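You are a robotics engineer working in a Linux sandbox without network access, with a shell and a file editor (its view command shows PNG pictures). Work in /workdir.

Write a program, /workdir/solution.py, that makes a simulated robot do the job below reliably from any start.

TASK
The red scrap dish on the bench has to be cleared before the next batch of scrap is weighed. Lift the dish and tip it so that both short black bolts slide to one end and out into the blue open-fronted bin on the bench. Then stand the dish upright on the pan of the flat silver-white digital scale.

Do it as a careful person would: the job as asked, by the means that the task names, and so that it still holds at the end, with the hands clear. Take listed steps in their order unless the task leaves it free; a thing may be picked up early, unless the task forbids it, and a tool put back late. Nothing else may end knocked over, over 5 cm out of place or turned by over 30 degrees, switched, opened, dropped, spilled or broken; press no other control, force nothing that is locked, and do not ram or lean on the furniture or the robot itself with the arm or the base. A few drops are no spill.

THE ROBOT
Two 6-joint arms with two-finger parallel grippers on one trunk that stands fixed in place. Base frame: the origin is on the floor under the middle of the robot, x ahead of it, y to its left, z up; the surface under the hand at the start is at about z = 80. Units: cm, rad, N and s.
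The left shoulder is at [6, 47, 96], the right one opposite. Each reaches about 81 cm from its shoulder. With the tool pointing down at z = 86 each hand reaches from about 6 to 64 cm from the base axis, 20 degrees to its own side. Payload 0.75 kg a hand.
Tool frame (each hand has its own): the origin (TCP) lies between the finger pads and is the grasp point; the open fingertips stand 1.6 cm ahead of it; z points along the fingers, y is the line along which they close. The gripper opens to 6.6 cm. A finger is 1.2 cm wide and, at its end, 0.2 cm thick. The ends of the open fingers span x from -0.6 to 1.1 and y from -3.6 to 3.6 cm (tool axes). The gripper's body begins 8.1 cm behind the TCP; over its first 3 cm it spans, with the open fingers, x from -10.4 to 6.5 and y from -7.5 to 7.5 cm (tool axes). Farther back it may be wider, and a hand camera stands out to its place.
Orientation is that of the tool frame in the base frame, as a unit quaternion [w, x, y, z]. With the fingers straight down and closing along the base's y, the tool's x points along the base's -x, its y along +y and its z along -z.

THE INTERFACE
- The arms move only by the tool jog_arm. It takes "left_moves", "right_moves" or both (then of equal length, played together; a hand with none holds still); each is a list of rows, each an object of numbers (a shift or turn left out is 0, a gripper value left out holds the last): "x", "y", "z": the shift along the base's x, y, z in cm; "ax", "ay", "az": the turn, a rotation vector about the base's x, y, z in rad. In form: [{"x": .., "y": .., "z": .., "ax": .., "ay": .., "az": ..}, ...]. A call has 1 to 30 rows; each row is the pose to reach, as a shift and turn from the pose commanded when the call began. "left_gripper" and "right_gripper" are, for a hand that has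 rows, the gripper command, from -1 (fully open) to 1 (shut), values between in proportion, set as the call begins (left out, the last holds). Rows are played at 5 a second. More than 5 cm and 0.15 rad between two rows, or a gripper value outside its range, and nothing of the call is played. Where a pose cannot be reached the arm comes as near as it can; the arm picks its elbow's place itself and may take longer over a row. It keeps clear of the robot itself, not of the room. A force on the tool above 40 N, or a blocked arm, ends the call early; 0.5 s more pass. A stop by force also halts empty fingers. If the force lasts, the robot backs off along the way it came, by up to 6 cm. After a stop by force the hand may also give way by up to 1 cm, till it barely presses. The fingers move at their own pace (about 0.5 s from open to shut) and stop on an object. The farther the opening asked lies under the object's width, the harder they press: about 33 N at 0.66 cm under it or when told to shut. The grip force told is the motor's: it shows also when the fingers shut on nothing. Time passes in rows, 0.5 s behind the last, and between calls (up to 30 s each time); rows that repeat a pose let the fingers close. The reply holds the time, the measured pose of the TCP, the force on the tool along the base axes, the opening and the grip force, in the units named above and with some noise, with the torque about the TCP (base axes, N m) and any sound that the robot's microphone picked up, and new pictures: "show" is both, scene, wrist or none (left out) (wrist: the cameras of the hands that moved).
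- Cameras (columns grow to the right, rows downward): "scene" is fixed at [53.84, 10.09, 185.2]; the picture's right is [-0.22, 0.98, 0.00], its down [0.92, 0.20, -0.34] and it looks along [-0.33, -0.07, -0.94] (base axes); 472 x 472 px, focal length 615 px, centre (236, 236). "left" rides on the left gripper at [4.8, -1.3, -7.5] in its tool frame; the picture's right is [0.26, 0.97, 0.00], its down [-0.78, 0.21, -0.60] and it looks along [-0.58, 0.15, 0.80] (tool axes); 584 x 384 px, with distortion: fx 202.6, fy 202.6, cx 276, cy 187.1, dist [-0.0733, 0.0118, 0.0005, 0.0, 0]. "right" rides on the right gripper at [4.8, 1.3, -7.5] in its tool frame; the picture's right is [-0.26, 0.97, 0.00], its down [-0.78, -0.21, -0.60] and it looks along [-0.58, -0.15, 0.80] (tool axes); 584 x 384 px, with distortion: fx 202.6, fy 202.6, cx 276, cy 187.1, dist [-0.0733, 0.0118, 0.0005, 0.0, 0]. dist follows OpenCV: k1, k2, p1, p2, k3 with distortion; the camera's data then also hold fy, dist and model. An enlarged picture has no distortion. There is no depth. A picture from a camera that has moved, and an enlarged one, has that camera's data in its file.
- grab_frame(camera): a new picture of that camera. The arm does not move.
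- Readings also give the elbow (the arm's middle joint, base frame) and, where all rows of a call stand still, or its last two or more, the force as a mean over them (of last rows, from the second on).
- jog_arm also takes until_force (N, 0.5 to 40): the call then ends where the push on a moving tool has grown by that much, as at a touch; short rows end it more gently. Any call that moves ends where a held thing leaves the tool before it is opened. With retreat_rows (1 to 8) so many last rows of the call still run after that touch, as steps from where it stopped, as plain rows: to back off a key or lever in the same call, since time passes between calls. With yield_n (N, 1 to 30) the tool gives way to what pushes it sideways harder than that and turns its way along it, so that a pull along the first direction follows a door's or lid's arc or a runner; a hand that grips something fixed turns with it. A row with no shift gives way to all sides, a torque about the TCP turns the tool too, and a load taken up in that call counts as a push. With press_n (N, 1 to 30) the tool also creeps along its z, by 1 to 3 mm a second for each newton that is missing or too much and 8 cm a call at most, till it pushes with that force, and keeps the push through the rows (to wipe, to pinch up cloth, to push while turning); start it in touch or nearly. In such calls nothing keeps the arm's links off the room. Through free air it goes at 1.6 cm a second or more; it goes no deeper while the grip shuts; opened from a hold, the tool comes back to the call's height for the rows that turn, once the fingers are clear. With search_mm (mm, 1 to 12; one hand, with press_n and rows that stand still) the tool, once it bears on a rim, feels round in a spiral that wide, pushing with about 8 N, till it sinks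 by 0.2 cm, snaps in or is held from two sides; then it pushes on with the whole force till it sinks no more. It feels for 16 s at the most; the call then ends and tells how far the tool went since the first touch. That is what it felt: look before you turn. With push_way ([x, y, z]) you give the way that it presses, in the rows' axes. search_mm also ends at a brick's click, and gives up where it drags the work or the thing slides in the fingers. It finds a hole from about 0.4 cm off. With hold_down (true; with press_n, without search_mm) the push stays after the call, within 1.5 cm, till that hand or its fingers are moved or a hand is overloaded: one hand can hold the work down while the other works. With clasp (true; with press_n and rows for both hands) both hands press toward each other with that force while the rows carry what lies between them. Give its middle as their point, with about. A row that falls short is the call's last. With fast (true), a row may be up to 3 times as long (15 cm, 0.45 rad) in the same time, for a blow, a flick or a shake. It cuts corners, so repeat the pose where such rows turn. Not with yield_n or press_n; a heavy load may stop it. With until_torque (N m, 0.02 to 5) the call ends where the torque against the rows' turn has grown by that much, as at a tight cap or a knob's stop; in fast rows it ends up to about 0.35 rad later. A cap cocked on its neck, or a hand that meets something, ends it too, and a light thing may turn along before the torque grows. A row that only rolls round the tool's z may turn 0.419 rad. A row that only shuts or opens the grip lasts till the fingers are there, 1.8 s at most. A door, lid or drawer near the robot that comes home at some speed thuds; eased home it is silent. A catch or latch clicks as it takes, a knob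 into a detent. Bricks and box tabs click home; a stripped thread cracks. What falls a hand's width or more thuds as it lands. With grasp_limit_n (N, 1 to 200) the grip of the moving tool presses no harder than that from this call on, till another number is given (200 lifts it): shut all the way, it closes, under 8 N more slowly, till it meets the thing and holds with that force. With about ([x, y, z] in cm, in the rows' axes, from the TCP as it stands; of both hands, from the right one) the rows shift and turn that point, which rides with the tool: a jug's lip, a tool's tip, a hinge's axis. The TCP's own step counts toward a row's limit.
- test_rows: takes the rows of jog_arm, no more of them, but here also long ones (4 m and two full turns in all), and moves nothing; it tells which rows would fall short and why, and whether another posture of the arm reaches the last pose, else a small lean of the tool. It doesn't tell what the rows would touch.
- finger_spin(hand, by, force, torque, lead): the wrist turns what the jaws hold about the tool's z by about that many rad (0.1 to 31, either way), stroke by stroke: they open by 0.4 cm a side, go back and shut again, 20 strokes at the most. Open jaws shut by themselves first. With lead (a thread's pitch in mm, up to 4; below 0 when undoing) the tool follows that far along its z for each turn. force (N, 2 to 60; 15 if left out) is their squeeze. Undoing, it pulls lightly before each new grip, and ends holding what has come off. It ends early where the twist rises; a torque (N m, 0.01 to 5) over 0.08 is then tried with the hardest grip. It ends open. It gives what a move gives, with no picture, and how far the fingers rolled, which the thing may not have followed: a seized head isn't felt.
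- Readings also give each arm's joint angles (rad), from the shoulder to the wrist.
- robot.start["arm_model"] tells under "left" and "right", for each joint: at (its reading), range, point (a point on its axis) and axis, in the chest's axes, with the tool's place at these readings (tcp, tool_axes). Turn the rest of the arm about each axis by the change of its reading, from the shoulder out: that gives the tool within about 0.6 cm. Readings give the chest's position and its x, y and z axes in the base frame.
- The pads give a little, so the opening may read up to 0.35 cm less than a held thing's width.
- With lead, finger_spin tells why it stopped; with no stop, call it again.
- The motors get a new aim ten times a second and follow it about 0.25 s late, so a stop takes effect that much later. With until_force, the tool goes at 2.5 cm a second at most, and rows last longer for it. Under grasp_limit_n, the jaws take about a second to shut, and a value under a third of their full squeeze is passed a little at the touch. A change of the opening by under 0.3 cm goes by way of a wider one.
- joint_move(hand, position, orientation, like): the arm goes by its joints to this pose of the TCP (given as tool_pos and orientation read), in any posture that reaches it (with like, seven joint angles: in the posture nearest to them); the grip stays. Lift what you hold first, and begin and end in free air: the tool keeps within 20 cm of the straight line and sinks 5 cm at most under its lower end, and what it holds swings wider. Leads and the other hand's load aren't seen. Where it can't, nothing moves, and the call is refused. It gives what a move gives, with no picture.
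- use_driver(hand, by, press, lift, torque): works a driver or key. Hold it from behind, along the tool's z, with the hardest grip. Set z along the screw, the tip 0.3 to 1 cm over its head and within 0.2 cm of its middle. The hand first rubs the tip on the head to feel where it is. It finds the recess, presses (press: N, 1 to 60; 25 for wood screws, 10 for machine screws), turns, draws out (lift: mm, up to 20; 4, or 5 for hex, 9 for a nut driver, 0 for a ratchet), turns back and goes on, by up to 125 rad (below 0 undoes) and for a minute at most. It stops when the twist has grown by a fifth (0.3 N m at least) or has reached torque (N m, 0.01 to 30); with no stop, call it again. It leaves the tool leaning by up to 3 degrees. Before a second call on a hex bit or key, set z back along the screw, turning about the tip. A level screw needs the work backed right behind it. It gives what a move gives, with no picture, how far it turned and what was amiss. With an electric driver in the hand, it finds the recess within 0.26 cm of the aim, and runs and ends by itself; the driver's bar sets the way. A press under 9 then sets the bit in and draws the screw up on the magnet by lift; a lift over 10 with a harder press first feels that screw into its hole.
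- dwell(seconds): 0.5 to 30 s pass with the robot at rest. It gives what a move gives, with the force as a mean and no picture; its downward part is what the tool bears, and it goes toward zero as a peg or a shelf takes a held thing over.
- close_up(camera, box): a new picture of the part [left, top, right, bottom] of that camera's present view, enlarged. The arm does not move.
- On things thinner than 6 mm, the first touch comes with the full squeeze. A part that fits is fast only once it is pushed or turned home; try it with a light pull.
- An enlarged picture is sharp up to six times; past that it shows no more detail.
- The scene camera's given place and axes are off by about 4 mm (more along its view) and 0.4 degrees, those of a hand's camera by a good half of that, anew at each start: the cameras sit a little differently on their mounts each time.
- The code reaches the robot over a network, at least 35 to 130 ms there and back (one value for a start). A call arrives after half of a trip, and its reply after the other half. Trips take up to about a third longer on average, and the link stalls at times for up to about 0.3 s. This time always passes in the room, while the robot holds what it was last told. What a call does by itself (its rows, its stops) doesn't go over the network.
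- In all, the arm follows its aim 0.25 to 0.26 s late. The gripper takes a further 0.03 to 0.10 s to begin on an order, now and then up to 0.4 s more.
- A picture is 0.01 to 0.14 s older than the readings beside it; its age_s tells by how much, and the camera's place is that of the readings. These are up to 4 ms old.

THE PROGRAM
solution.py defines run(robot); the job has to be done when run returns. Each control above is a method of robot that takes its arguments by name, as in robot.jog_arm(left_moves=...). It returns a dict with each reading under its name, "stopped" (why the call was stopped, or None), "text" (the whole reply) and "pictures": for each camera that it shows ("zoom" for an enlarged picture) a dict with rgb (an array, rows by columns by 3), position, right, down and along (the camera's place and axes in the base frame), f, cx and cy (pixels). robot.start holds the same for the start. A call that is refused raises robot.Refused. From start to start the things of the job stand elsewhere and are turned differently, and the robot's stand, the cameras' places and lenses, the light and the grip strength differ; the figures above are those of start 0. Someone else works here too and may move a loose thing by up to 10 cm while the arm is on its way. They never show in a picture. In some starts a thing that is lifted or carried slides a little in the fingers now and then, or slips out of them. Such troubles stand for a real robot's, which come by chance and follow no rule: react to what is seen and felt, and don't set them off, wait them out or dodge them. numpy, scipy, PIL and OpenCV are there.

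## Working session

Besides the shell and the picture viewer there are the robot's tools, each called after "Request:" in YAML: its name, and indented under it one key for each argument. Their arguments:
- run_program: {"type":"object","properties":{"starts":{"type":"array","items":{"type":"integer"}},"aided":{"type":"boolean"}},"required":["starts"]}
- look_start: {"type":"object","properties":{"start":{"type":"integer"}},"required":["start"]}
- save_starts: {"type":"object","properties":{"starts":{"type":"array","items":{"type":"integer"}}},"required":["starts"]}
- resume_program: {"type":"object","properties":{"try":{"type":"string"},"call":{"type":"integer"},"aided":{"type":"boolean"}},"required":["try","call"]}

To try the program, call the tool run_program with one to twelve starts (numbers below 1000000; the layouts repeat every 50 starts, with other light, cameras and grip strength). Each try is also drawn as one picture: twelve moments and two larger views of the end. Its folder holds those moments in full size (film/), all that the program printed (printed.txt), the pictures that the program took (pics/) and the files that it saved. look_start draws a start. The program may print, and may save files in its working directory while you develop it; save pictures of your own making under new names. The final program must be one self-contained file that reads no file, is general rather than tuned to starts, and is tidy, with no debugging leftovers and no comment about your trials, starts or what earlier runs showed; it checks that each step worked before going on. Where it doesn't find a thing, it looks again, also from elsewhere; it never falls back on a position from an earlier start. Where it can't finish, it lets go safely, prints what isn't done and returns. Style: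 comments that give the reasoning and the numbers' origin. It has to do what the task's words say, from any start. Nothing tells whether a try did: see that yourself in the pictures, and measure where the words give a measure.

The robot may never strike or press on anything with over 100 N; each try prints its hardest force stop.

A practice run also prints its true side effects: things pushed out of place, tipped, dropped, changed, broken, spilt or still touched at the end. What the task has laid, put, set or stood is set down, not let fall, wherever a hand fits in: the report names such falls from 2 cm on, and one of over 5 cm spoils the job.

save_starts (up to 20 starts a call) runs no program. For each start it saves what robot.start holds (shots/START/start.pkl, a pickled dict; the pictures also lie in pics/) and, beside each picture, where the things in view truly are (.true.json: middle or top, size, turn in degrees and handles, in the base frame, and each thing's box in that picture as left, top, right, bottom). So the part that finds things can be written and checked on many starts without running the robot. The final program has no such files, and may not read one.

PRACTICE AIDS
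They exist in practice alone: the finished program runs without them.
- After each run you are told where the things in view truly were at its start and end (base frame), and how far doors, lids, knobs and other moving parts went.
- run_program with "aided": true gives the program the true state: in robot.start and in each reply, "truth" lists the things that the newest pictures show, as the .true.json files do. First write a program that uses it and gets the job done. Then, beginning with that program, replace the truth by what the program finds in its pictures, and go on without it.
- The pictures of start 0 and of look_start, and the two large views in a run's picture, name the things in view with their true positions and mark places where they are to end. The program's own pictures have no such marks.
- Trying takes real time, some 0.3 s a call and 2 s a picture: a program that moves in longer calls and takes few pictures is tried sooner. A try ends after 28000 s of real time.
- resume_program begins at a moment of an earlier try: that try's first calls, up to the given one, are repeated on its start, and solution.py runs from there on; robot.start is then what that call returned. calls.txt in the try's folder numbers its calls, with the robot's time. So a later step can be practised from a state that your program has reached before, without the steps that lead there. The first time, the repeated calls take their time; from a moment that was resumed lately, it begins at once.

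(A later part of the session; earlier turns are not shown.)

```bash
cd /workdir && wc -l src/*.py && cat src/a_base.py src/c_arm.py
```

```text
  153 src/a_base.py
  343 src/b_vision.py
  159 src/c_arm.py
  289 src/d_plan.py
  417 src/e_job.py
 1361 total
"""Tip the two bolts from the red dish into the blue bin, then stand the dish on the scale.

The dish (8 cm across) is wider than the gripper opens, so it is pinched by a long wall.
One arm cannot span both the bin and the scale, so the dish changes hands on the bench.
Each round begins with a fresh look and does the next thing that is still undone; a thing
that was moved or a dish that slipped is thus met by the same code as the plain case.

Lengths are in cm, angles in rad, poses are 4 x 4 matrices in the base frame.
"""
from contextlib import suppress
from copy import copy
from dataclasses import dataclass
from functools import partial
from itertools import product

import cv2
import numpy as np
from numpy.linalg import inv, norm
from scipy.optimize import least_squares
from scipy.spatial.transform import Rotation

X, Y, Z = np.eye(3)
DEG = np.pi / 180


class Setback(Exception):
    """A step did not work out; the job goes on from a fresh look."""


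# ---------------------------------------------------------------- geometry

def turn(vector):
    return cv2.Rodrigues(np.asarray(vector, float))[0]


def spin(axis, angles):
    """Rotation matrices about one axis for an array of angles."""
    return Rotation.from_rotvec(np.outer(angles, axis)).as_matrix()


def rotvec(matrix):
    return Rotation.from_matrix(matrix).as_rotvec()


def pose(position, axes=np.eye(3)):
    T = np.eye(4)
    T[:3, :3], T[:3, 3] = axes, position
    return T


def level(x, y, z, yaw):
    return pose((x, y, z), turn(Z * yaw))


def raised(T, height):
    return pose(Z * height) @ T


def apply(T, points):
    return np.asarray(points) @ T[:3, :3].T + T[:3, 3]


def yaw_of(T):
    return np.arctan2(T[1, 0], T[0, 0])


def tilt_of(T):
    return np.arccos(np.clip(T[2, 2], -1, 1))


def wrap(angle):
    return (angle + np.pi) % (2 * np.pi) - np.pi


def apart(A, B):
    """Distance and angle between two poses."""
    return norm(A[:3, 3] - B[:3, 3]), norm(rotvec(A[:3, :3] @ B[:3, :3].T))


def blend(A, B, share):
    axes = turn(share * rotvec(B[:3, :3] @ A[:3, :3].T)) @ A[:3, :3]
    return pose(A[:3, 3] + share * (B[:3, 3] - A[:3, 3]), axes)


def corners(xs, ys, zs):
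    return np.array(list(product(xs, ys, zs)), float)


def ring(half_x, half_y, radius, z):
    """Points round a level rectangle with rounded corners."""
    angle = (np.linspace(0, 1, 5) + np.arange(4)[:, None]).ravel() * np.pi / 2
    x = np.repeat([1, -1, -1, 1], 5) * (half_x - radius) + radius * np.cos(angle)
    y = np.repeat([1, 1, -1, -1], 5) * (half_y - radius) + radius * np.sin(angle)
    return np.c_[x, y, np.full(20, z)]


def outside(shape, points):
    """How far 2-D points lie outside the convex hull of a 2-D shape (below 0 inside)."""
    hull = shape[cv2.convexHull(shape.astype(np.float32), returnPoints=False)[:, 0]]
    edge = np.roll(hull, -1, 0) - hull
    normal = np.c_[edge[:, 1], -edge[:, 0]] / (norm(edge, axis=1, keepdims=True) + 1e-12)
    return (points @ normal.T - (hull * normal).sum(1)).max(-1)


def corner_gap(a, b):
    """Distance from a square corner, given the distances from its two faces (below 0 inside)."""
    return np.hypot(np.maximum(a, 0), np.maximum(b, 0)) + np.minimum(np.maximum(a, b), 0)


def ground_gap(points, T, size):
    """Level distance of points from the ground plan of a box that stands at T."""
    over = np.abs(apply(inv(T), points)) - np.array(size) / 2
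    return corner_gap(over[..., 0], over[..., 1])


# ---------------------------------------------------------------- the things
# Sizes are the things' own, details are measured in enlarged pictures. Each thing's frame
# lies in the middle of its underside.

BENCH = 80.0
DISH_SIZE = (10.0, 8.0, 3.0)
DISH_WALL = 0.3
DISH = np.vstack([ring(5 - inset, 4 - inset, 1.1 - inset, z)    # rim and foot are rounded
                  for inset, z in ((0.12, 3.0), (0, 2.9), (0, 0.5), (0.15, 0.15), (0.5, 0))])
BIN_SIZE = (12.1, 16.5, 7.5)             # over the rails along its sides
BIN = np.vstack([corners((-5.5, 5.5), (-5.9, 8.25), (0.0,)),       # floor
                 corners((-5.5, 5.5), (-8.25,), (3.4,)),           # low, sloping front at -y
                 corners((-6.05, 6.05), (-4.7, 8.25), (7.4,))])    # rails
BIN_MOUTH = np.vstack([corners((-5.2, 5.2), (-7.9,), (3.4,)),
                       corners((-5.2, 5.2), (-4.7, 7.9), (7.4,))])
SCALE_SIZE = (17.0, 22.0, 1.8)
SCALE_CORNER = 2.2
BUTTON = np.array([5.5, -8.6, 1.8])      # the dark tare button, which must not be pressed
PAN = np.array([0.0, 1.8, 1.8])          # middle of the weighing area, clear of the display
BOLTS = 2
FINGERTIP = 1.6                          # ahead of the TCP


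def hand_parts(opening):
    """Corners of the hand's convex parts in tool axes, fingers first (from side views of it)."""
    parts = []
    for side in (-1, 1):
        def section(xs, ys, z):
            return corners(xs, side * (opening / 2 + np.array(ys)), (z,))
        waist = section((-2.3, 2.1), (0.5, 2.6), -3.6)
        parts.append(np.vstack([section((-0.6, 0.6), (0, 0.2), FINGERTIP), waist]))
        parts.append(np.vstack([waist, section((-2.7, 3.0), (0.7, 3.0), -5.0),
                                section((-2.7, 3.0), (0.8, 3.0), -6.0),
                                section((-2.3, 2.3), (0.8, 3.0), -8.1)]))
    return parts + [corners((-2.3, 3.2), (-7.6, 7.6), (-8.1, -11.0)),     # finger rail
                    corners((3.0, 6.6), (-2.5, 2.5), (-7.5, -10.2)),      # camera
                    corners((-3.0, -10.6), (-2.6, 2.6), (-10.2, -14.5)),  # bracket
                    corners((-3.5, 3.5), (-3.5, 3.5), (-11.0, -22.0))]    # wrist


# ---------------------------------------------------------------- moving

FULL_OPENING = 6.6
WALL_OPENING = 2.4    # 1 cm of play on each side of the wall, and room beside the bolts


class Arm:
    """One arm: its kinematics, its readings and its moves.

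    The joints have friction, so the tool rests up to 0.5 cm above its aim after going down
    and 1.7 cm below it after going up. Rows count from the aim, which is therefore tracked.
    """

    def __init__(self, robot, side):
        self.robot, self.side, self.reading = robot, side, robot.start
        model = robot.start["arm_model"][side]
        _, self.shoulder, _, elbow, _, wrist, _ = (np.array(model["point"])
                                                   + robot.start["chest position"])
        self.upper, self.fore = norm(elbow - self.shoulder), norm(wrist - elbow)
        self.hand = norm(np.subtract(model["tcp"], model["point"][5]))
        # The upper arm is cranked: it leans this much more than its joint reads.
        lean_axis = np.array(model["axis"][1])
        self.crank = np.arctan2(np.cross(Z, elbow - self.shoulder) @ lean_axis,
                                (elbow - self.shoulder)[2]) - model["at"][1]
        self.sense = np.sign(model["axis"][0][2])    # the arms' yaw and roll joints are mirrored
        self.limits = np.delete(model["range"], 2, axis=0)    # the third joint is a dummy
        self.aim = self.tool
        self.grasp = None    # the tool's pose in the frame of the dish that it holds
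        self.trail = []      # the way that it has carried the dish
        # At rest the hand hangs over the robot's own stand, out of the scene camera's way.
        self.rest = pose((17, 24 * np.sign(self.shoulder[1]), 112), turn(Y * np.pi))

    @property
    def tool(self):
        quaternion = np.roll(self.reading[self.side + "_orientation"], -1)
        return pose(self.reading[self.side + "_tool_pos"],
                    Rotation.from_quat(quaternion).as_matrix())

    @property
    def opening(self):
        return self.reading[self.side + "_gripper_width"]

    @property
    def upthrust(self):
        """Upward force on the tool; the joints' friction alone makes -10 to 10 N of it."""
        return self.reading[self.side + "_contact_force"][2]

    @property
    def dish(self):
        return self.tool @ inv(self.grasp)

    @property
    def holding(self):
        """Shut on the dish's wall the jaws read about 0.2 cm, on nothing 0.01."""
        return 0.07 < self.opening < 1.9 and self.reading[self.side + "_gripper_force"] > 5

    def forward(self, joints):
        """Tool poses for rows of joint angles."""
        yaw, lift, bend, roll, pitch, twist = np.asarray(joints).T
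        base = spin(Z, self.sense * yaw)
        forearm = base @ spin(Y, lift + bend)
        axes = forearm @ spin(Z, self.sense * roll) @ spin(Y, pitch) @ spin(Z, self.sense * twist)
        places = (self.shoulder + self.upper * (base @ spin(Y, lift + self.crank))[:, :, 2]
                  + self.fore * forearm[:, :, 2] + self.hand * axes[:, :, 2])
        return [pose(*entry) for entry in zip(places, axes)]

    def inverse(self, poses):
        """Joint angles (elbow up, wrist bent down) and the reach to spare, for tool poses."""
        poses = np.asarray(poses)
        wrist = poses[:, :3, 3] - self.hand * poses[:, :3, 2] - self.shoulder
        span = norm(wrist, axis=1)

        def angle_at(near, far):
            return np.arccos(np.clip((near ** 2 + span ** 2 - far ** 2) / (2 * near * span), -1, 1))

        yaw = np.arctan2(wrist[:, 1], wrist[:, 0])
        slant = np.arccos(wrist[:, 2] / span)
        lift = slant - angle_at(self.upper, self.fore) - self.crank
        forearm = slant + angle_at(self.fore, self.upper)
        M = (spin(Z, yaw) @ spin(Y, forearm)).transpose(0, 2, 1) @ poses[:, :3, :3]
        joints = np.c_[self.sense * yaw, lift, forearm - lift,
                       self.sense * np.arctan2(M[:, 1, 2], M[:, 0, 2]),
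                       np.arccos(np.clip(M[:, 2, 2], -1, 1)),
                       self.sense * np.arctan2(M[:, 2, 1], -M[:, 2, 0])]
        return joints, self.upper + self.fore - span

    def leeway(self, path):
        """How far (rad) a path stays from joint limits, full stretch and a straight wrist."""
        joints, spare = self.inverse(path)
        if len(path) > 1 and np.abs(np.diff(joints, axis=0)).max() > 0.7:
            return -1.0    # a joint would have to jump
        return min((joints - self.limits[:, 0]).min(), (self.limits[:, 1] - joints).min(),
                   joints[:, 4].min() - 0.2, spare.min() / 15)

    def swing(self, start, end):
        """A path on which all joints turn evenly; good for an empty hand in free air."""
        a, b = self.inverse([start, end])[0]
        count = 2 + int(np.abs(b - a).max() / 0.08)
        return self.forward(np.linspace(a, b, count)[1:-1].reshape(-1, 6)) + [end] \
            if count > 2 else [end]

    def parts(self):
        """The arm's convex parts in the base frame, fingers first."""
        tool = self.tool
        wrist, elbow = apply(tool, -Z * self.hand), np.array(self.reading[self.side + "_elbow"])
        cube = corners((-4, 4), (-4, 4), (-4, 4))
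        return ([apply(tool, part) for part in hand_parts(self.opening)]
                + [np.vstack([cube + elbow, cube + other]) for other in (wrist, self.shoulder)])

    def follow(self, path, pace=3.0, turn_pace=0.12, opening=None):
        """Move the aim through the poses, by at most `pace` cm and `turn_pace` rad a row."""
        path = [self.aim] + list(path)
        costs = [max(1e-6, *np.divide(apart(a, b), (pace, turn_pace)))
                 for a, b in zip(path, path[1:])]
        marks = np.r_[0, np.cumsum(costs)]
        stations = np.linspace(0, marks[-1], int(np.ceil(marks[-1])) + 1)[1:]
        at = np.interp(stations, marks, np.arange(len(path)))
        legs = np.minimum(at.astype(int), len(costs) - 1)
        rows = [blend(path[leg], path[leg + 1], share) for leg, share in zip(legs, at - legs)]
        for first in range(0, len(rows), 30):
            self.jog(rows[first:first + 30], opening)
        if apart(self.tool, self.aim)[0] > 4:
            self.aim = self.tool
            raise Setback(f"the {self.side} hand did not get where it was sent")

    def carry(self, path):
        self.trail += path
        self.follow(path, pace=2.0)

    def retrace(self, way):
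        """Go back along a way from the pose reached, higher by what the arm trails going up."""
        reached = np.argmin([sum(apart(T, self.aim)) for T in way])
        self.follow([raised(T, 1.5) for T in way[reached::-1]], pace=2.0, turn_pace=0.1)

    def jog(self, poses, opening=None):
        moves = [dict(zip(("x", "y", "z", "ax", "ay", "az"),
                          map(float, np.r_[T[:3, 3] - self.aim[:3, 3],
                                           rotvec(T[:3, :3] @ self.aim[:3, :3].T)])))
                 for T in poses]
        order = {self.side + "_moves": moves}
        if opening is not None:
            order[self.side + "_gripper"] = 1 - 2 * opening / FULL_OPENING
        self.reading = self.robot.jog_arm(**order)
        self.aim = poses[-1]
        if self.reading["stopped"]:
            self.aim = self.tool
            raise Setback(f"the {self.side} arm stopped: {self.reading['stopped']}")

    def grip(self, opening):
        """Set the jaws; five rows cover their 0.5 s of travel and a late start."""
        self.jog([self.aim] * 5, opening)

    def nudge(self, target, pace):
        """Shift the aim by what the measured pose lacks, so that friction's offset is kept."""
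        tool = self.tool
        self.follow([pose(self.aim[:3, 3] + target[:3, 3] - tool[:3, 3],
                          target[:3, :3] @ tool[:3, :3].T @ self.aim[:3, :3])], pace)
```

```bash
cd /workdir && cat src/d_plan.py
```

```text
# ---------------------------------------------------------------- planning

MARGIN = 1.3          # least gap to anything: the readings are off by about 1 cm
SIDE_MARGIN = 3.0     # the same, plus up to 1.7 cm that friction bends a long move
CARRY_MARGIN = 3.7    # the same, plus 0.7 cm for the sag of the held dish
PINCH_HEIGHT = 2.6    # of the TCP in the dish: the fingertips stay 0.5 cm off its floor
HOVER = 3.3           # over the grasp: the fingertips are then 1.2 cm above the rim
STAGE = 8.0           # over the grasp: the hand's camera has the whole dish in view
TIP_STEP = 5          # degrees between the poses of the tipping
SAFE_TIP = 70         # degrees; the end wall still holds the bolts safely
ON_END = 90           # the end wall is level
FULL_TIP = 125        # steel slides off it at 110 to 114, and the reading may be 8 too high
EXTRA_TIP = 20        # at most so much more for a bolt that lingers
LIP_RISES = (0.3, 1.0, 2.0, 3.5, 5.0, 7.0)    # over the least height, to keep the hand off the bin


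def hand_points():
    """Points along all edges of the hand, and how much of the margin each may use up."""
    points, allowance = [], []
    for index, part in enumerate(hand_parts(WALL_OPENING)):
        pairs = np.array([(a, b) for i, a in enumerate(part) for b in part[:i]])
        shares = np.linspace(0, 1, 7)[:, None, None]
        dense = (pairs[:, 0] * shares + pairs[:, 1] * (1 - shares)).reshape(-1, 3)
        dense = np.vstack([part, dense[np.unique(np.round(dense / 2), axis=0,
                                                 return_index=True)[1]]])
        points.append(dense)
        # The fingertips are guided by the hand's camera, so they may come 1 cm nearer.
        allowance.append(np.full(len(dense), 1.0 if index in (0, 2) else 0.0))
    return np.vstack(points), np.concatenate(allowance)


HAND_POINTS, HAND_ALLOWANCE = hand_points()
DISH_POINTS = np.vstack([ring(5, 4, 1.1, 0), corners((-2.5, 0, 2.5), (-4, 0, 4), (0,)),
                         corners((-5, 5), (0,), (0,))])


def swept(path, points):
    path = np.asarray(path)
    return points @ path[:, :3, :3].transpose(0, 2, 1) + path[:, None, :3, 3]


@dataclass
class World:
    """What was last seen. `back` is the x at which the working strip of the bench ends."""
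    dish: np.ndarray = None
    bin: np.ndarray = None
    scale: np.ndarray = None
    back: float = np.inf

    def blocks(self, points):
        """For each thing in the way, the points' level distance from it and the z of its top."""
        x, y = points[..., 0], points[..., 1]
        things = [(ground_gap(points, T, size), BENCH + size[2])
                  for T, size in ((self.bin, BIN_SIZE), (self.scale, SCALE_SIZE)) if T is not None]
        return things + [(x - 22, 84),                                   # the robot's stand
                         (np.hypot(x - 6, np.abs(y) - 47) - 11, 101),    # the arms' bases
                         (self.back + 4 - x, 88),      # behind the strip stand low fixtures
                         (self.back + 11 - x, 130)]    # and then tall tools

    def gaps(self, points):
        z = points[..., 2]
        return np.min([z - BENCH] + [corner_gap(gap, z - top) for gap, top in self.blocks(points)],
                      axis=0)

    def hand_gap(self, path):
        return (self.gaps(swept(path, HAND_POINTS)) + HAND_ALLOWANCE).min()

    def lift_needed(self, points):
        """How far each row of points must rise to pass safely over all that is not tall."""
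        tops = [np.where(gap < SIDE_MARGIN, top, BENCH)
                for gap, top in self.blocks(points) if top < BENCH + 10]
        return (np.max(tops, axis=0) + CARRY_MARGIN - points[..., 2]).max(-1)


def pinch(end, side, along, lean):
    """The tool's pose in the dish's frame for a pinch on a long wall.

    The fingers lean toward the pouring end (`end` is its sign on the dish's x), with the
    camera on that side. The lean is taken off the angle that the wrist must turn through
    to tip the dish, and it lengthens the reach.
    """
    z = X * end * np.sin(lean) - Z * np.cos(lean)
    x = X * end * np.cos(lean) + Z * np.sin(lean)
    return pose((end * along, side * (DISH_SIZE[1] - DISH_WALL) / 2, PINCH_HEIGHT),
                np.c_[x, np.cross(z, x), z])


def eased(grasp):
    """The grasp to stand the dish down with. If it has swung so far in the fingers that the
    hand's back would touch the bench, it goes down aslant and swings back as it lands."""
    grasp = grasp @ pose(0, turn(Y * min(42 * DEG - np.arcsin(grasp[2, 0]), 0)))
    # However deep the pinch looks, the dish's floor keeps the fingertips off the bench.
    return raised(grasp, max(PINCH_HEIGHT - grasp[2, 3], 0))


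def lip_of(grasp):
    """The middle of the rim at the pouring end, which is on the camera's side of the hand."""
    return np.array([np.sign(grasp[0, 0]) * DISH_SIZE[0] / 2, 0, DISH_SIZE[2]])


def can_hold(world, arm, dish, grasp):
    """Whether the arm can go straight down to this grasp and up again."""
    path = [raised(dish @ grasp, height) for height in (STAGE, HOVER, 0)]
    return arm.leeway(path) > 0.1 and world.hand_gap(path) > MARGIN


def can_surely_hold(world, arm, spot, grasp):
    """The same for a dish that is yet to be stood there, up to 0.7 cm and 5 degrees off."""
    return all(can_hold(world, arm, spot @ level(x, y, 0, yaw * DEG), grasp)
               for x, y, yaw in corners((-0.5, 0.5), (-0.5, 0.5), (-5, 5)))


def grasps(world, arm, dish, bolts=(), holds=can_hold, leans=(30, 20, 10, 0)):
    """The pinches that the arm can take, with their costs, best first."""
    bolts = apply(inv(dish), np.reshape(bolts, (-1, 3)))
    found = []
    for end, side, along, lean in product((1, -1), (1, -1), (-1.5, 0.0, 1.5), leans):
        if lean > 30:
            along = max(along, -0.8)    # else the inner finger's back would meet the end wall
        grasp = pinch(end, side, along, lean * DEG)
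        if holds(world, arm, dish, grasp):
            # The inner fingertip needs a patch of 3.2 x 2.2 cm along the wall, free of bolts.
            finger = apply(grasp, Z * FINGERTIP / 2)
            crowding = max((min(2.5 - abs(x - finger[0]), 3.1 - abs(y - finger[1]))
                            for x, y, _ in bolts), default=0.0)
            ease = min(arm.leeway([dish @ grasp]), 0.3)
            found.append((3 * max(crowding, 0) + 0.3 * along + 0.05 * abs(lean - 30) - 2 * ease,
                          grasp))
    return sorted(found, key=lambda entry: entry[0])


def carry_path(world, arm, grasp, start, end):
    """Tool poses that take the level dish from pose to pose as low as is safe, or None."""
    turning = wrap(yaw_of(end) - yaw_of(start))
    turns = [turning] + ([turning - np.sign(turning) * 2 * np.pi] if abs(turning) > 1 else [])
    shares = np.linspace(0, 1, 25)
    body = np.vstack([DISH_POINTS, apply(grasp, HAND_POINTS)])
    # The turn may come late or early, and the way may bow toward the arm's shoulder:
    # either keeps the wrist within reach while it swings round the dish.
    for bow, whole_turn, (begin, finish) in product((0, 6, 12), turns,
                                                    ((0, 1), (0.4, 1), (0, 0.6))):
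        places = start[:2, 3] + np.outer(shares, end[:2, 3] - start[:2, 3])
        inward = arm.shoulder[:2] - places
        places += bow * np.sin(np.pi * shares)[:, None] * inward / norm(inward, axis=1)[:, None]
        yaws = yaw_of(start) + whole_turn * np.clip((shares - begin) / (finish - begin), 0, 1)
        across = [level(*place, BENCH, yaw) for place, yaw in zip(places, yaws)]
        if arm.leeway([raised(T, 8) @ grasp for T in across[2:]]) < -0.2:
            continue
        lifts = world.lift_needed(swept(across, body))
        lifts[[0, -1]] = np.maximum(lifts[[0, -1]], (start[2, 3] - BENCH, end[2, 3] - BENCH))
        # Ramps of 1 in 1.5 lead up to and down from each high place.
        lifts = (lifts - norm(places - places[:, None], axis=-1) / 1.5).max(-1)
        across = [raised(T, lift) for T, lift in zip(across, lifts)] + [end]
        path = [T @ grasp for T in across]
        # A dish that has slid in the fingers may leave the arm tight at the very beginning.
        if (arm.leeway(path) > -0.1 and arm.leeway(path[2:]) > 0.06
                and min(world.hand_gap(path[2:]),
                        world.gaps(swept(across[2:], DISH_POINTS)).min()) > MARGIN):
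            return path
    return None


def tipping(world, grasp, heading, lip_height):
    """Dish poses, TIP_STEP apart, that tip it about its lip, which stays over one spot."""
    lip = lip_of(grasp)
    # The bolts should land 1.5 cm behind the bin's middle, away from the low front; they
    # leave the lip with a little speed and come down about 1 cm beyond it.
    spot = apply(world.bin, Y * 1.5) - turn(Z * heading) @ X
    angles = np.arange(0, FULL_TIP + EXTRA_TIP + 1, TIP_STEP) * DEG
    # Until the dish is on end its bottom edge hangs under the lip, and the arm lags.
    heights = lip_height + np.maximum(np.cos(angles), 0) * (lip[2] + CARRY_MARGIN - MARGIN)
    return [pose((*spot[:2], height) - axes @ lip, axes) for height, axes in zip(
        heights, turn(Z * heading) @ spin(Y, angles) @ turn(Z * np.pi * (lip[0] < 0)))]


@dataclass
class Pour:
    cost: float
    way_there: list    # tool poses
    tipping: list      # dish poses


def plan_pour(world, arm, grasp, start, rises=LIP_RISES, spare=0):
    """The heading that lets the lip stay lowest with room for the wrist, or None.

    `spare` (0 or 1) asks for enough room that a pinch a little off its plan will do too.
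    """
    options = []
    for heading in np.arange(0, 360, 10) * DEG:
        for rise in rises:
            dishes = tipping(world, grasp, heading, BENCH + BIN_SIZE[2] + MARGIN + rise)
            path = [T @ grasp for T in dishes[:FULL_TIP // TIP_STEP + 1]]
            leeway = arm.leeway(path)
            if leeway < -0.3:
                break
            gap = world.hand_gap(path[::-5]) if leeway > 0.06 + 0.07 * spare else 0.0
            if gap > MARGIN + 0.3 + 0.4 * spare:
                options.append((rise - 0.7 * min(gap, 4) - 6 * min(leeway, 0.3), dishes))
                if gap > 4:
                    break
    for cost, dishes in sorted(options, key=lambda entry: entry[0])[:25]:
        way_there = carry_path(world, arm, grasp, start, dishes[0])
        if way_there:
            return Pour(cost, way_there, dishes)
    return None


def grasp_for_pouring(world, arm, dish, bolts, holds, leans=(40, 30, 20, 10, 0), rises=LIP_RISES):
    """The pinch that suits both the bolts' places and the pour, or None."""
    tried, options = [], []
    for cost, grasp in grasps(world, arm, dish, bolts, holds, leans):
        # The two best for each wall and end are enough to choose from.
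        kind = (grasp[0, 0] > 0, grasp[1, 3] > 0)
        if tried.count(kind) < 2:
            tried.append(kind)
            pour = plan_pour(world, arm, grasp, dish, rises, spare=1)
            if pour:
                options.append((cost + pour.cost, grasp))
    return min(options, key=lambda entry: entry[0])[1] if options else None


# A bolt that falls far might bounce over the bin's low front. A lip up to 5 cm over the walls
# will do; else it is worth moving the dish to where it can be held for a lip 3.3 cm over them.
grasp_for_fair_pouring = partial(grasp_for_pouring, rises=LIP_RISES[:4])
grasp_for_low_pouring = partial(grasp_for_pouring, leans=(40, 30), rises=LIP_RISES[:3])


def plan_set_down(world, arm, grasp, start, spots, suits=None):
    """The first spot that suits and on which the arm can stand the dish, and the way; or None."""
    for spot in spots:
        if can_hold(world, arm, spot, eased(grasp)):
            path = carry_path(world, arm, grasp, start, raised(spot, CARRY_MARGIN))
            if path and (suits is None or suits(spot)):
                return spot, path
    return None


def pan_spots(world, arm, grasp, start):
    """The middle of the pan with the dish turned this way or that, the easiest first."""
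    spots = [level(*apply(world.scale, PAN), yaw_of(world.scale) + yaw * DEG)
             for yaw in range(0, 360, 30)]
    return sorted(spots, key=lambda T: apart(T, start)[1] - 10 * min(arm.leeway([T @ grasp]), 0.3))


def grasp_for_weighing(world, arm, dish, bolts, holds):
    """A pinch with which the arm can take the dish to the pan, or None."""
    for _, grasp in grasps(world, arm, dish, bolts, holds):
        if plan_set_down(world, arm, grasp, dish, pan_spots(world, arm, grasp, dish)):
            return grasp
    return None


def bench_spots(world):
    """Free places for the dish between the two arms, the most open and central first."""
    found = []
    for behind, y, yaw in product((12, 14, 10, 16), range(-14, 15, 2), range(0, 360, 30)):
        # The strip is 23 cm deep, so these places lie within the bench's front edge.
        spot = level(world.back - behind, y, BENCH, yaw * DEG)
        points = apply(spot, DISH_POINTS)
        gap = min(ground_gap(points, world.bin, BIN_SIZE).min(),
                  ground_gap(points, world.scale, SCALE_SIZE).min())
        if gap > 2.5:
            found.append((0.15 * abs(y) + 0.1 * abs(behind - 13) + 0.02 * abs(yaw % 180 - 90)
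                          - 0.5 * min(gap, 7), spot))
    return [spot for _, spot in sorted(found, key=lambda entry: entry[0])]


def free_path(world, arm, start, end):
    """A way for the empty hand that keeps above both of its ends and clear of everything."""
    def gap(path):
        dip = min(T[2, 3] for T in path) - min(start[2, 3], end[2, 3])
        return min(world.hand_gap(path), 5 + dip) if arm.leeway(path) > 0 else 0.0

    ways = []
    for height in (0, 6, 12):
        first, last = (raised(T, height if T[2, 3] < 105 else 0) for T in (start, end))
        ways.append([first] + arm.swing(first, last) + [end])
    return max(ways, key=lambda path: min(gap(path), 4))


def lookout(world, arm, place):
    """The easiest tool pose in which the hand's camera looks down on a place from 29 cm."""
    # Leaning by 10 degrees puts the place between the fingertips and the picture's top.
    lean = pose((3.4, 0, 21), turn(Y * 190 * DEG))
    poses = [level(*place[:2], BENCH, yaw * DEG) @ lean for yaw in range(0, 360, 20)]
    return max(poses, key=lambda T: min(arm.leeway([T]), world.hand_gap([T]) / 10, 0.3)
               - 0.05 * apart(T, arm.rest)[1])
```

```bash
cd /workdir && cat src/e_job.py
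```

```text
# ---------------------------------------------------------------- the job

GOOD_FIT = 0.6       # share of an outline that must fit; the right thing gives 0.75 to 1
GOOD_SCALE = 0.7
FIRM_HOLD = 0.9      # the fingertips' least depth below the rim; a fresh pinch has 1.8 cm
ROUNDS = 15          # the plain case takes three


def has_moved(T, before):
    """More than the fits differ from picture to picture, with part of the thing covered."""
    distance, angle = apart(T, before)
    return distance > 1.5 or angle > 10 * DEG


def levelled(T, z=BENCH):
    return level(*T[:2, 3], z, yaw_of(T))


class Job:
    def __init__(self, robot):
        self.robot = robot
        self.arms = [Arm(robot, side) for side in ("left", "right")]
        self.world = World()
        self.bolts = []    # places of the bolts that lie in the dish
        self.binned = 0    # how many bolts have been seen in the bin
        self.shifts = 0    # how often the dish has been moved to get a better hold
        self.tips = 0      # how often the dish has been tipped all the way
        self.weighed = False

    # ---- looking

    def scene(self):
        picture = self.robot.grab_frame(camera="scene")["pictures"]["scene"]
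        return View("scene", picture, [part for arm in self.arms for part in arm.parts()])

    def hand_view(self, arm):
        picture = self.robot.grab_frame(camera=arm.side)["pictures"][arm.side]
        return HandView(arm.side, picture, arm.parts()[:4])

    def close_up(self, view, T, radius):
        point = T[:3, 3]
        reach = min(radius * view.K[0, 0] / view.distance(point), view.size.min() / 2 - 1)
        middle = np.clip(view.pixels(point), reach, view.size - 1 - reach)
        reply = self.robot.close_up(camera=view.camera,
                                    box=[int(v) for v in np.r_[middle - reach, middle + reach]])
        return type(view)(view.camera, reply["pictures"]["zoom"], view.robot_parts)

    def nearest_arms(self, place):
        return sorted(self.arms, key=lambda arm: norm(arm.shoulder[:2] - place[:2]))

    def views(self, places):
        """The scene camera's view and then, as long as more are wanted, the hands' views down
        on these places."""
        yield self.scene()
        for place in places:
            self.clear_hands()
            arm = self.nearest_arms(place)[0]
            arm.follow(free_path(self.world, arm, arm.aim, lookout(self.world, arm, place)),
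                       opening=FULL_OPENING)
            yield self.hand_view(arm)

    def find_scale(self, view):
        finder = ScaleFinder(view)
        T, score = (None, 0.0) if self.world.scale is None else finder.refine(self.world.scale)
        if score < GOOD_SCALE:
            T, score = finder.search()
        return T if score >= GOOD_SCALE else None

    def survey(self):
        """Find the dish with the bolts in it, the bin and the scale."""
        world, dish, bin_pose, scale = self.world, None, None, None
        for view in self.views([(34, y) for y in (5, 25, -5, -25)]):
            if dish is None:
                T, share = find_standing(view, RED_DISH)
                if share >= GOOD_FIT:
                    dish, dish_view = T, view
                    self.bolts = bolts_in_dish(self.close_up(view, T, 9), T)
            if bin_pose is None:
                T, share = find_standing(view, BLUE_BIN)
                if share >= GOOD_FIT:
                    world.bin = bin_pose = levelled(T)
            if scale is None:
                scale = self.find_scale(view.past(dish))
            missing = [name for name, T in (("dish", dish), ("bin", bin_pose), ("scale", scale))
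                       if T is None]
            if not missing:
                break
        else:
            raise Setback(f"the {' and the '.join(missing)} could not be found")
        world.scale, world.dish = scale, levelled(dish)
        if world.back == np.inf:
            world.back = apply(scale, ring(8.5, 11, SCALE_CORNER, 0))[:, 0].max()
        if ground_gap(dish[:3, 3], scale, SCALE_SIZE) < 0:
            top = raised(dish, SCALE_SIZE[2])
            world.dish = levelled(track(dish_view, RED_DISH, top, dish_view.standing)[0],
                                  BENCH + SCALE_SIZE[2])
        # Within 2.5 cm of the pan's middle, all of the dish is on the pan however it is turned.
        self.weighed = norm(apply(inv(scale), world.dish[:3, 3]) - PAN) < 2.5
        self.clear_hands()

    def count_binned(self):
        """The bin's near wall may hide a bolt from the scene camera; then a hand looks in."""
        places = []    # in the bin's frame
        for view in self.views([self.world.bin[:3, 3]]):
            T, share = track(view, BLUE_BIN, self.world.bin, view.standing)
            if share >= GOOD_FIT:
                found = bolts_in_bin(self.close_up(view, T, 12), T)
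                seen = [apply(inv(T), place) for place in found]
                places = seen + [old for old in places if all(norm(old - new) > 3 for new in seen)]
            if len(places) >= BOLTS:
                break
        self.binned = len(places)
        self.clear_hands()

    def dish_from_hand(self, arm, guess):
        """The dish as the hand's camera sees it. The error of the hand's read pose is in this
        result too, so the two cancel when the hand is sent by it."""
        dish, share = track(self.hand_view(arm), RED_DISH, guess, HAND_EYE)
        if share < GOOD_FIT:
            raise Setback("the dish is not where it was")
        return dish

    def measure_hold(self, arm):
        """See how the dish sits in the fingers, as it may have slid; gives the hand's view."""
        view = self.hand_view(arm)
        for swivel in (0, 0.5, -0.5, 1.0, -1.0) if arm.holding else ():
            guess = arm.tool @ pose(0, turn(Y * swivel)) @ inv(arm.grasp)
            dish, share = track(view, RED_DISH, guess, PINCHED)
            if share >= GOOD_FIT:
                arm.grasp = inv(dish) @ arm.tool
                return view
        raise Setback("the dish is not in the fingers")

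    def true_offset(self, view, arm, point, otherwise=np.zeros(3)):
        """How far a point of the held dish truly lies from its reading, unless the arm hides it.

        The bin and the scale were found by the scene camera too, so its own error cancels.
        """
        seen, share = track(self.close_up(view, arm.dish, 11), RED_DISH, arm.dish, IN_AIR)
        offset = apply(seen, point) - apply(arm.dish, point)
        return offset if share >= GOOD_FIT and norm(offset) < 4 else otherwise

    def bin_moved(self, view):
        """The arm may cover all of the bin, so only blue in a new place tells of a move."""
        T, share = track(view, BLUE_BIN, self.world.bin, view.standing)
        if share < GOOD_FIT:
            T, share = find_standing(view, BLUE_BIN)
        moved = share >= GOOD_FIT and has_moved(T, self.world.bin)
        if moved:
            self.world.bin = levelled(T)
        return moved

    def scale_moved(self, view):
        T = self.find_scale(view)
        moved = T is not None and has_moved(T, self.world.scale)
        if moved:
            self.world.scale = T
        return moved

    def steady_scene(self, dish):
        """A scene view if it shows the bin and the scale where they were, else None."""
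        view = self.scene()
        moved = [self.bin_moved(view.past(dish)), self.scale_moved(view.past(dish))]
        return None if any(moved) else view

    # ---- handling the dish

    def take(self, arm, grasp):
        """Go down over the wall by the hand's camera, pinch it and lift the dish."""
        world, dish = self.world, self.world.dish
        stage = raised(dish @ grasp, STAGE)
        arm.follow(free_path(world, arm, arm.aim, stage), opening=WALL_OPENING)
        for attempt in range(7):
            dish = self.dish_from_hand(arm, dish)
            if apart(dish, world.dish)[0] > 3.5:
                raise Setback("the dish has been moved")
            hover = dish @ raised(grasp, HOVER)
            off = apply(inv(dish), arm.tool[:3, 3]) - apply(inv(dish), hover[:3, 3])
            # Friction may keep the last millimetres from coming, so the demand eases a little.
            if (norm(off[:2]) < 0.32 + 0.03 * attempt and off[2] < 0.6
                    and apart(arm.tool, hover)[1] < 3 * DEG):
                break
            # The first step stops 1.5 cm short, since going up again would turn the friction.
            arm.nudge(raised(hover, 1.5) if attempt == 0 else hover, pace=1.5)
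        else:
            raise Setback("the hand could not be lined up with the dish")
        if not self.steady_scene(dish):
            raise Setback("the bin or the scale has been moved")
        seat = raised(arm.tool, -HOVER - off[2])
        for _ in range(3):
            if arm.tool[2, 3] - seat[2, 3] > 0.2:
                arm.nudge(seat, pace=0.7)
        seen = inv(self.dish_from_hand(arm, dish)) @ arm.tool
        if abs(seen[1, 3] - grasp[1, 3]) > 0.9 or apart(seen, grasp)[0] > 1.5:
            raise Setback("the fingers are not astride the wall")
        arm.grip(0)
        if not arm.holding:
            raise Setback("the fingers missed the wall")
        arm.grasp, arm.trail = grasp, [raised(arm.aim, CARRY_MARGIN + 0.6)]
        arm.follow(arm.trail, pace=1.0)
        self.measure_hold(arm)

    def lower(self, arm):
        """Go down in small steps until something bears the dish; then let go."""
        lowest, free = BENCH + arm.grasp[2, 3] - 3.0, None
        while arm.upthrust < (15 if free is None else free) + 5:
            height = arm.tool[2, 3]
            if height < lowest:
                raise Setback("nothing was felt under the dish")
            arm.jog([raised(arm.aim, -0.4)])
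            # Friction reads like a touch until the arm slides; from then on it is steady.
            if free is None and height - arm.tool[2, 3] > 0.25:
                free = arm.upthrust
        arm.jog([raised(arm.aim, 0.6)])    # takes the push off, so that the fingers do not sink
        arm.grip(WALL_OPENING)
        arm.grasp = None

    def stand(self, arm, spots, suits=None):
        """Stand the held dish on the first of the places in `spots(world)` that will do."""
        world = self.world
        for _ in range(3):
            plan = plan_set_down(world, arm, arm.grasp, arm.dish, spots(world), suits)
            if plan is None:
                raise Setback("no place for the dish is within reach")
            hover = raised(plan[0], CARRY_MARGIN)
            arm.carry(plan[1])
            self.measure_hold(arm)
            view = self.steady_scene(arm.dish)
            if view:
                # One move puts it over the spot and levels it, should it have slid on the way.
                hover[:2, 3] -= self.true_offset(view, arm, Z * 1.5)[:2]
                hover[2, 3] = max(arm.dish[2, 3], hover[2, 3] - 1)
                arm.nudge(hover @ eased(arm.grasp), pace=1.0)
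                if self.steady_scene(arm.dish):
                    self.lower(arm)
                    return
        raise Setback("the things round the place for the dish keep being moved")

    def put_away(self, arm):
        """Stand the held dish on the bench; if no plan is found, where it was taken from."""
        if plan_set_down(self.world, arm, arm.grasp, arm.dish, bench_spots(self.world)):
            self.stand(arm, bench_spots)
        else:
            self.put_back(arm)

    def put_back(self, arm):
        arm.retrace(arm.trail)
        self.lower(arm)

    def tip(self, arm, dishes):
        """Tip the dish through these poses and back. Before each stage the aim is set right;
        a moved bin or a slide that spoils the plan ends the tipping early."""
        way, offset, lip = [arm.aim], np.zeros(3), lip_of(arm.grasp)
        # Each tipping that has left a bolt behind adds 10 degrees to the next.
        stages = sorted({0, SAFE_TIP, ON_END, FULL_TIP, FULL_TIP + min(10 * self.tips, EXTRA_TIP)})
        try:
            for begin, end in zip(stages, stages[1:]):
                if begin <= SAFE_TIP:    # beyond it the dish is too dark for the hand's camera
                    self.measure_hold(arm)
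                    if DISH_SIZE[2] - apply(arm.grasp, Z * FINGERTIP)[2] < FIRM_HOLD:
                        raise Setback("the dish has slid too far to be tipped")
                view = self.scene()
                path = [T @ arm.grasp for T in dishes[begin // TIP_STEP:end // TIP_STEP + 1]]
                if (self.bin_moved(view.past(arm.dish)) or arm.leeway(path) < 0.02
                        or self.world.hand_gap(path) < MARGIN - 0.3):
                    return
                offset = self.true_offset(view, arm, lip, offset)
                if begin == 0:
                    way += path
                    arm.follow(path, pace=2.0, turn_pace=0.08)
                else:
                    miss = apply(arm.dish, lip) + offset - apply(arm.aim @ inv(arm.grasp), lip)
                    way += [pose(-miss * (1, 1, 0)) @ T for T in path]
                    # Slowly, so that the bolts drop from the lip and are not flung.
                    arm.follow(way[-len(path):], pace=1.0, turn_pace=0.04)
            self.robot.dwell(seconds=1.0)
        finally:
            self.tips += tilt_of(arm.dish) > (ON_END + FULL_TIP) / 2 * DEG
            arm.retrace(way)

    def clear_hands(self):
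        """Stand down what a hand still holds, and bring both hands to rest."""
        for arm in self.arms:
            if arm.grasp is not None and arm.holding:
                self.put_away(arm)
            self.withdraw(arm)

    def withdraw(self, arm):
        arm.grasp = None
        if apart(arm.aim, arm.rest)[0] > 1:
            if arm.opening < WALL_OPENING - 0.3:
                arm.grip(WALL_OPENING)
            if arm.tool[2, 3] < BENCH + STAGE + 2:
                arm.follow([raised(arm.aim, STAGE)], pace=1.5)
            arm.follow(free_path(self.world, arm, arm.aim, arm.rest))

    # ---- the steps

    def choose(self, grasp_for, goal, dish, holds=can_hold):
        """An arm that can take the dish from this pose to the goal, with its pinch; or None."""
        bolts = apply(dish @ inv(self.world.dish), np.reshape(self.bolts, (-1, 3)))
        for arm in self.nearest_arms(goal[:3, 3]):
            grasp = grasp_for(self.world, arm, dish, bolts, holds)
            if grasp is not None:
                return arm, grasp
        return None

    def suiting(self, grasp_for, goal):
        """A test of whether a dish stood at some spot could be taken on to the goal."""
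        known = {}

        def suits(spot):
            key = spot.tobytes()
            if key not in known:
                known[key] = self.choose(grasp_for, goal, spot, can_surely_hold) is not None
            return known[key]

        return suits

    def shift(self, grasp_for, goal):
        """Move the dish to a place that suits the next step; gives False if there is none."""
        world, suits = self.world, self.suiting(grasp_for, goal)
        for arm in self.nearest_arms(world.dish[:3, 3]):
            for _, grasp in grasps(world, arm, world.dish, self.bolts)[:2]:
                if plan_set_down(world, arm, grasp, world.dish, bench_spots(world), suits):
                    self.take(arm, grasp)
                    self.shifts += 1
                    self.stand(arm, bench_spots, suits)
                    return True
        return False

    def take_for(self, grasp_for, goal):
        """Take the dish for a step and give the arm; or give None if it had to be moved first."""
        choice = self.choose(grasp_for, goal, self.world.dish)
        if choice:
            self.take(*choice)
            return choice[0]
        if not self.shift(grasp_for, goal):
            raise Setback("neither arm can go on with the dish from where it stands")
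        return None

    def empty_dish(self):
        world = self.world
        fair = self.choose(grasp_for_fair_pouring, world.bin, world.dish)
        if not fair and self.shifts < 2 and self.shift(grasp_for_low_pouring, world.bin):
            return
        arm = self.take_for(grasp_for_fair_pouring if fair else grasp_for_pouring, world.bin)
        if arm is None:
            return
        for _ in range(3):
            self.bin_moved(self.scene().past(arm.dish))
            plan = plan_pour(world, arm, arm.grasp, arm.dish)
            if plan is None:
                raise Setback("the bin cannot be reached with this hold")
            arm.carry(plan.way_there)
            self.tip(arm, plan.tipping)
            if not bolts_in_dish(self.measure_hold(arm), arm.dish) and self.tips:
                self.bolts = []
                self.stand(arm, bench_spots, self.suiting(grasp_for_weighing, world.scale))
                return
        raise Setback("the bolts have not come out")

    def weigh_dish(self):
        arm = self.take_for(grasp_for_weighing, self.world.scale)
        if arm is not None:
            self.stand(arm, lambda world: pan_spots(world, arm, arm.grasp, arm.dish))

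    def round(self):
        """Look, and do the next thing that is undone; gives True if nothing more can be done."""
        self.clear_hands()
        self.survey()
        if not self.bolts and self.binned < BOLTS:
            self.count_binned()
        # A bolt that shows in neither place may lie hidden behind the dish's wall.
        if self.bolts or (self.binned < BOLTS and self.tips < 2):
            self.empty_dish()
        elif not self.weighed:
            self.weigh_dish()
        else:
            return True
        return False

    def give_up(self):
        """Stand the dish down in the best way that works, and withdraw the hands."""
        for arm in self.arms:
            for let_go in (self.put_away, self.put_back, self.lower):
                if arm.grasp is not None and arm.holding:
                    with suppress(Setback, self.robot.Refused):
                        let_go(arm)
            with suppress(Setback, self.robot.Refused):
                self.withdraw(arm)

    def undone(self):
        faults = []
        if self.binned < BOLTS:
            faults.append(f"only {self.binned} of the {BOLTS} bolts were seen in the bin")
        if not self.weighed:
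            faults.append("the dish does not stand on the scale")
        return faults


def run(robot):
    job = Job(robot)
    for _ in range(ROUNDS):
        try:
            if job.round():
                break
        except (Setback, robot.Refused) as setback:
            print(f"Setback: {setback}.")
    else:
        job.give_up()
    if job.undone():
        print(f"Not done: {'; '.join(job.undone())}.")
    else:
        print("Done: both bolts are in the bin and the dish stands on the scale.")
```

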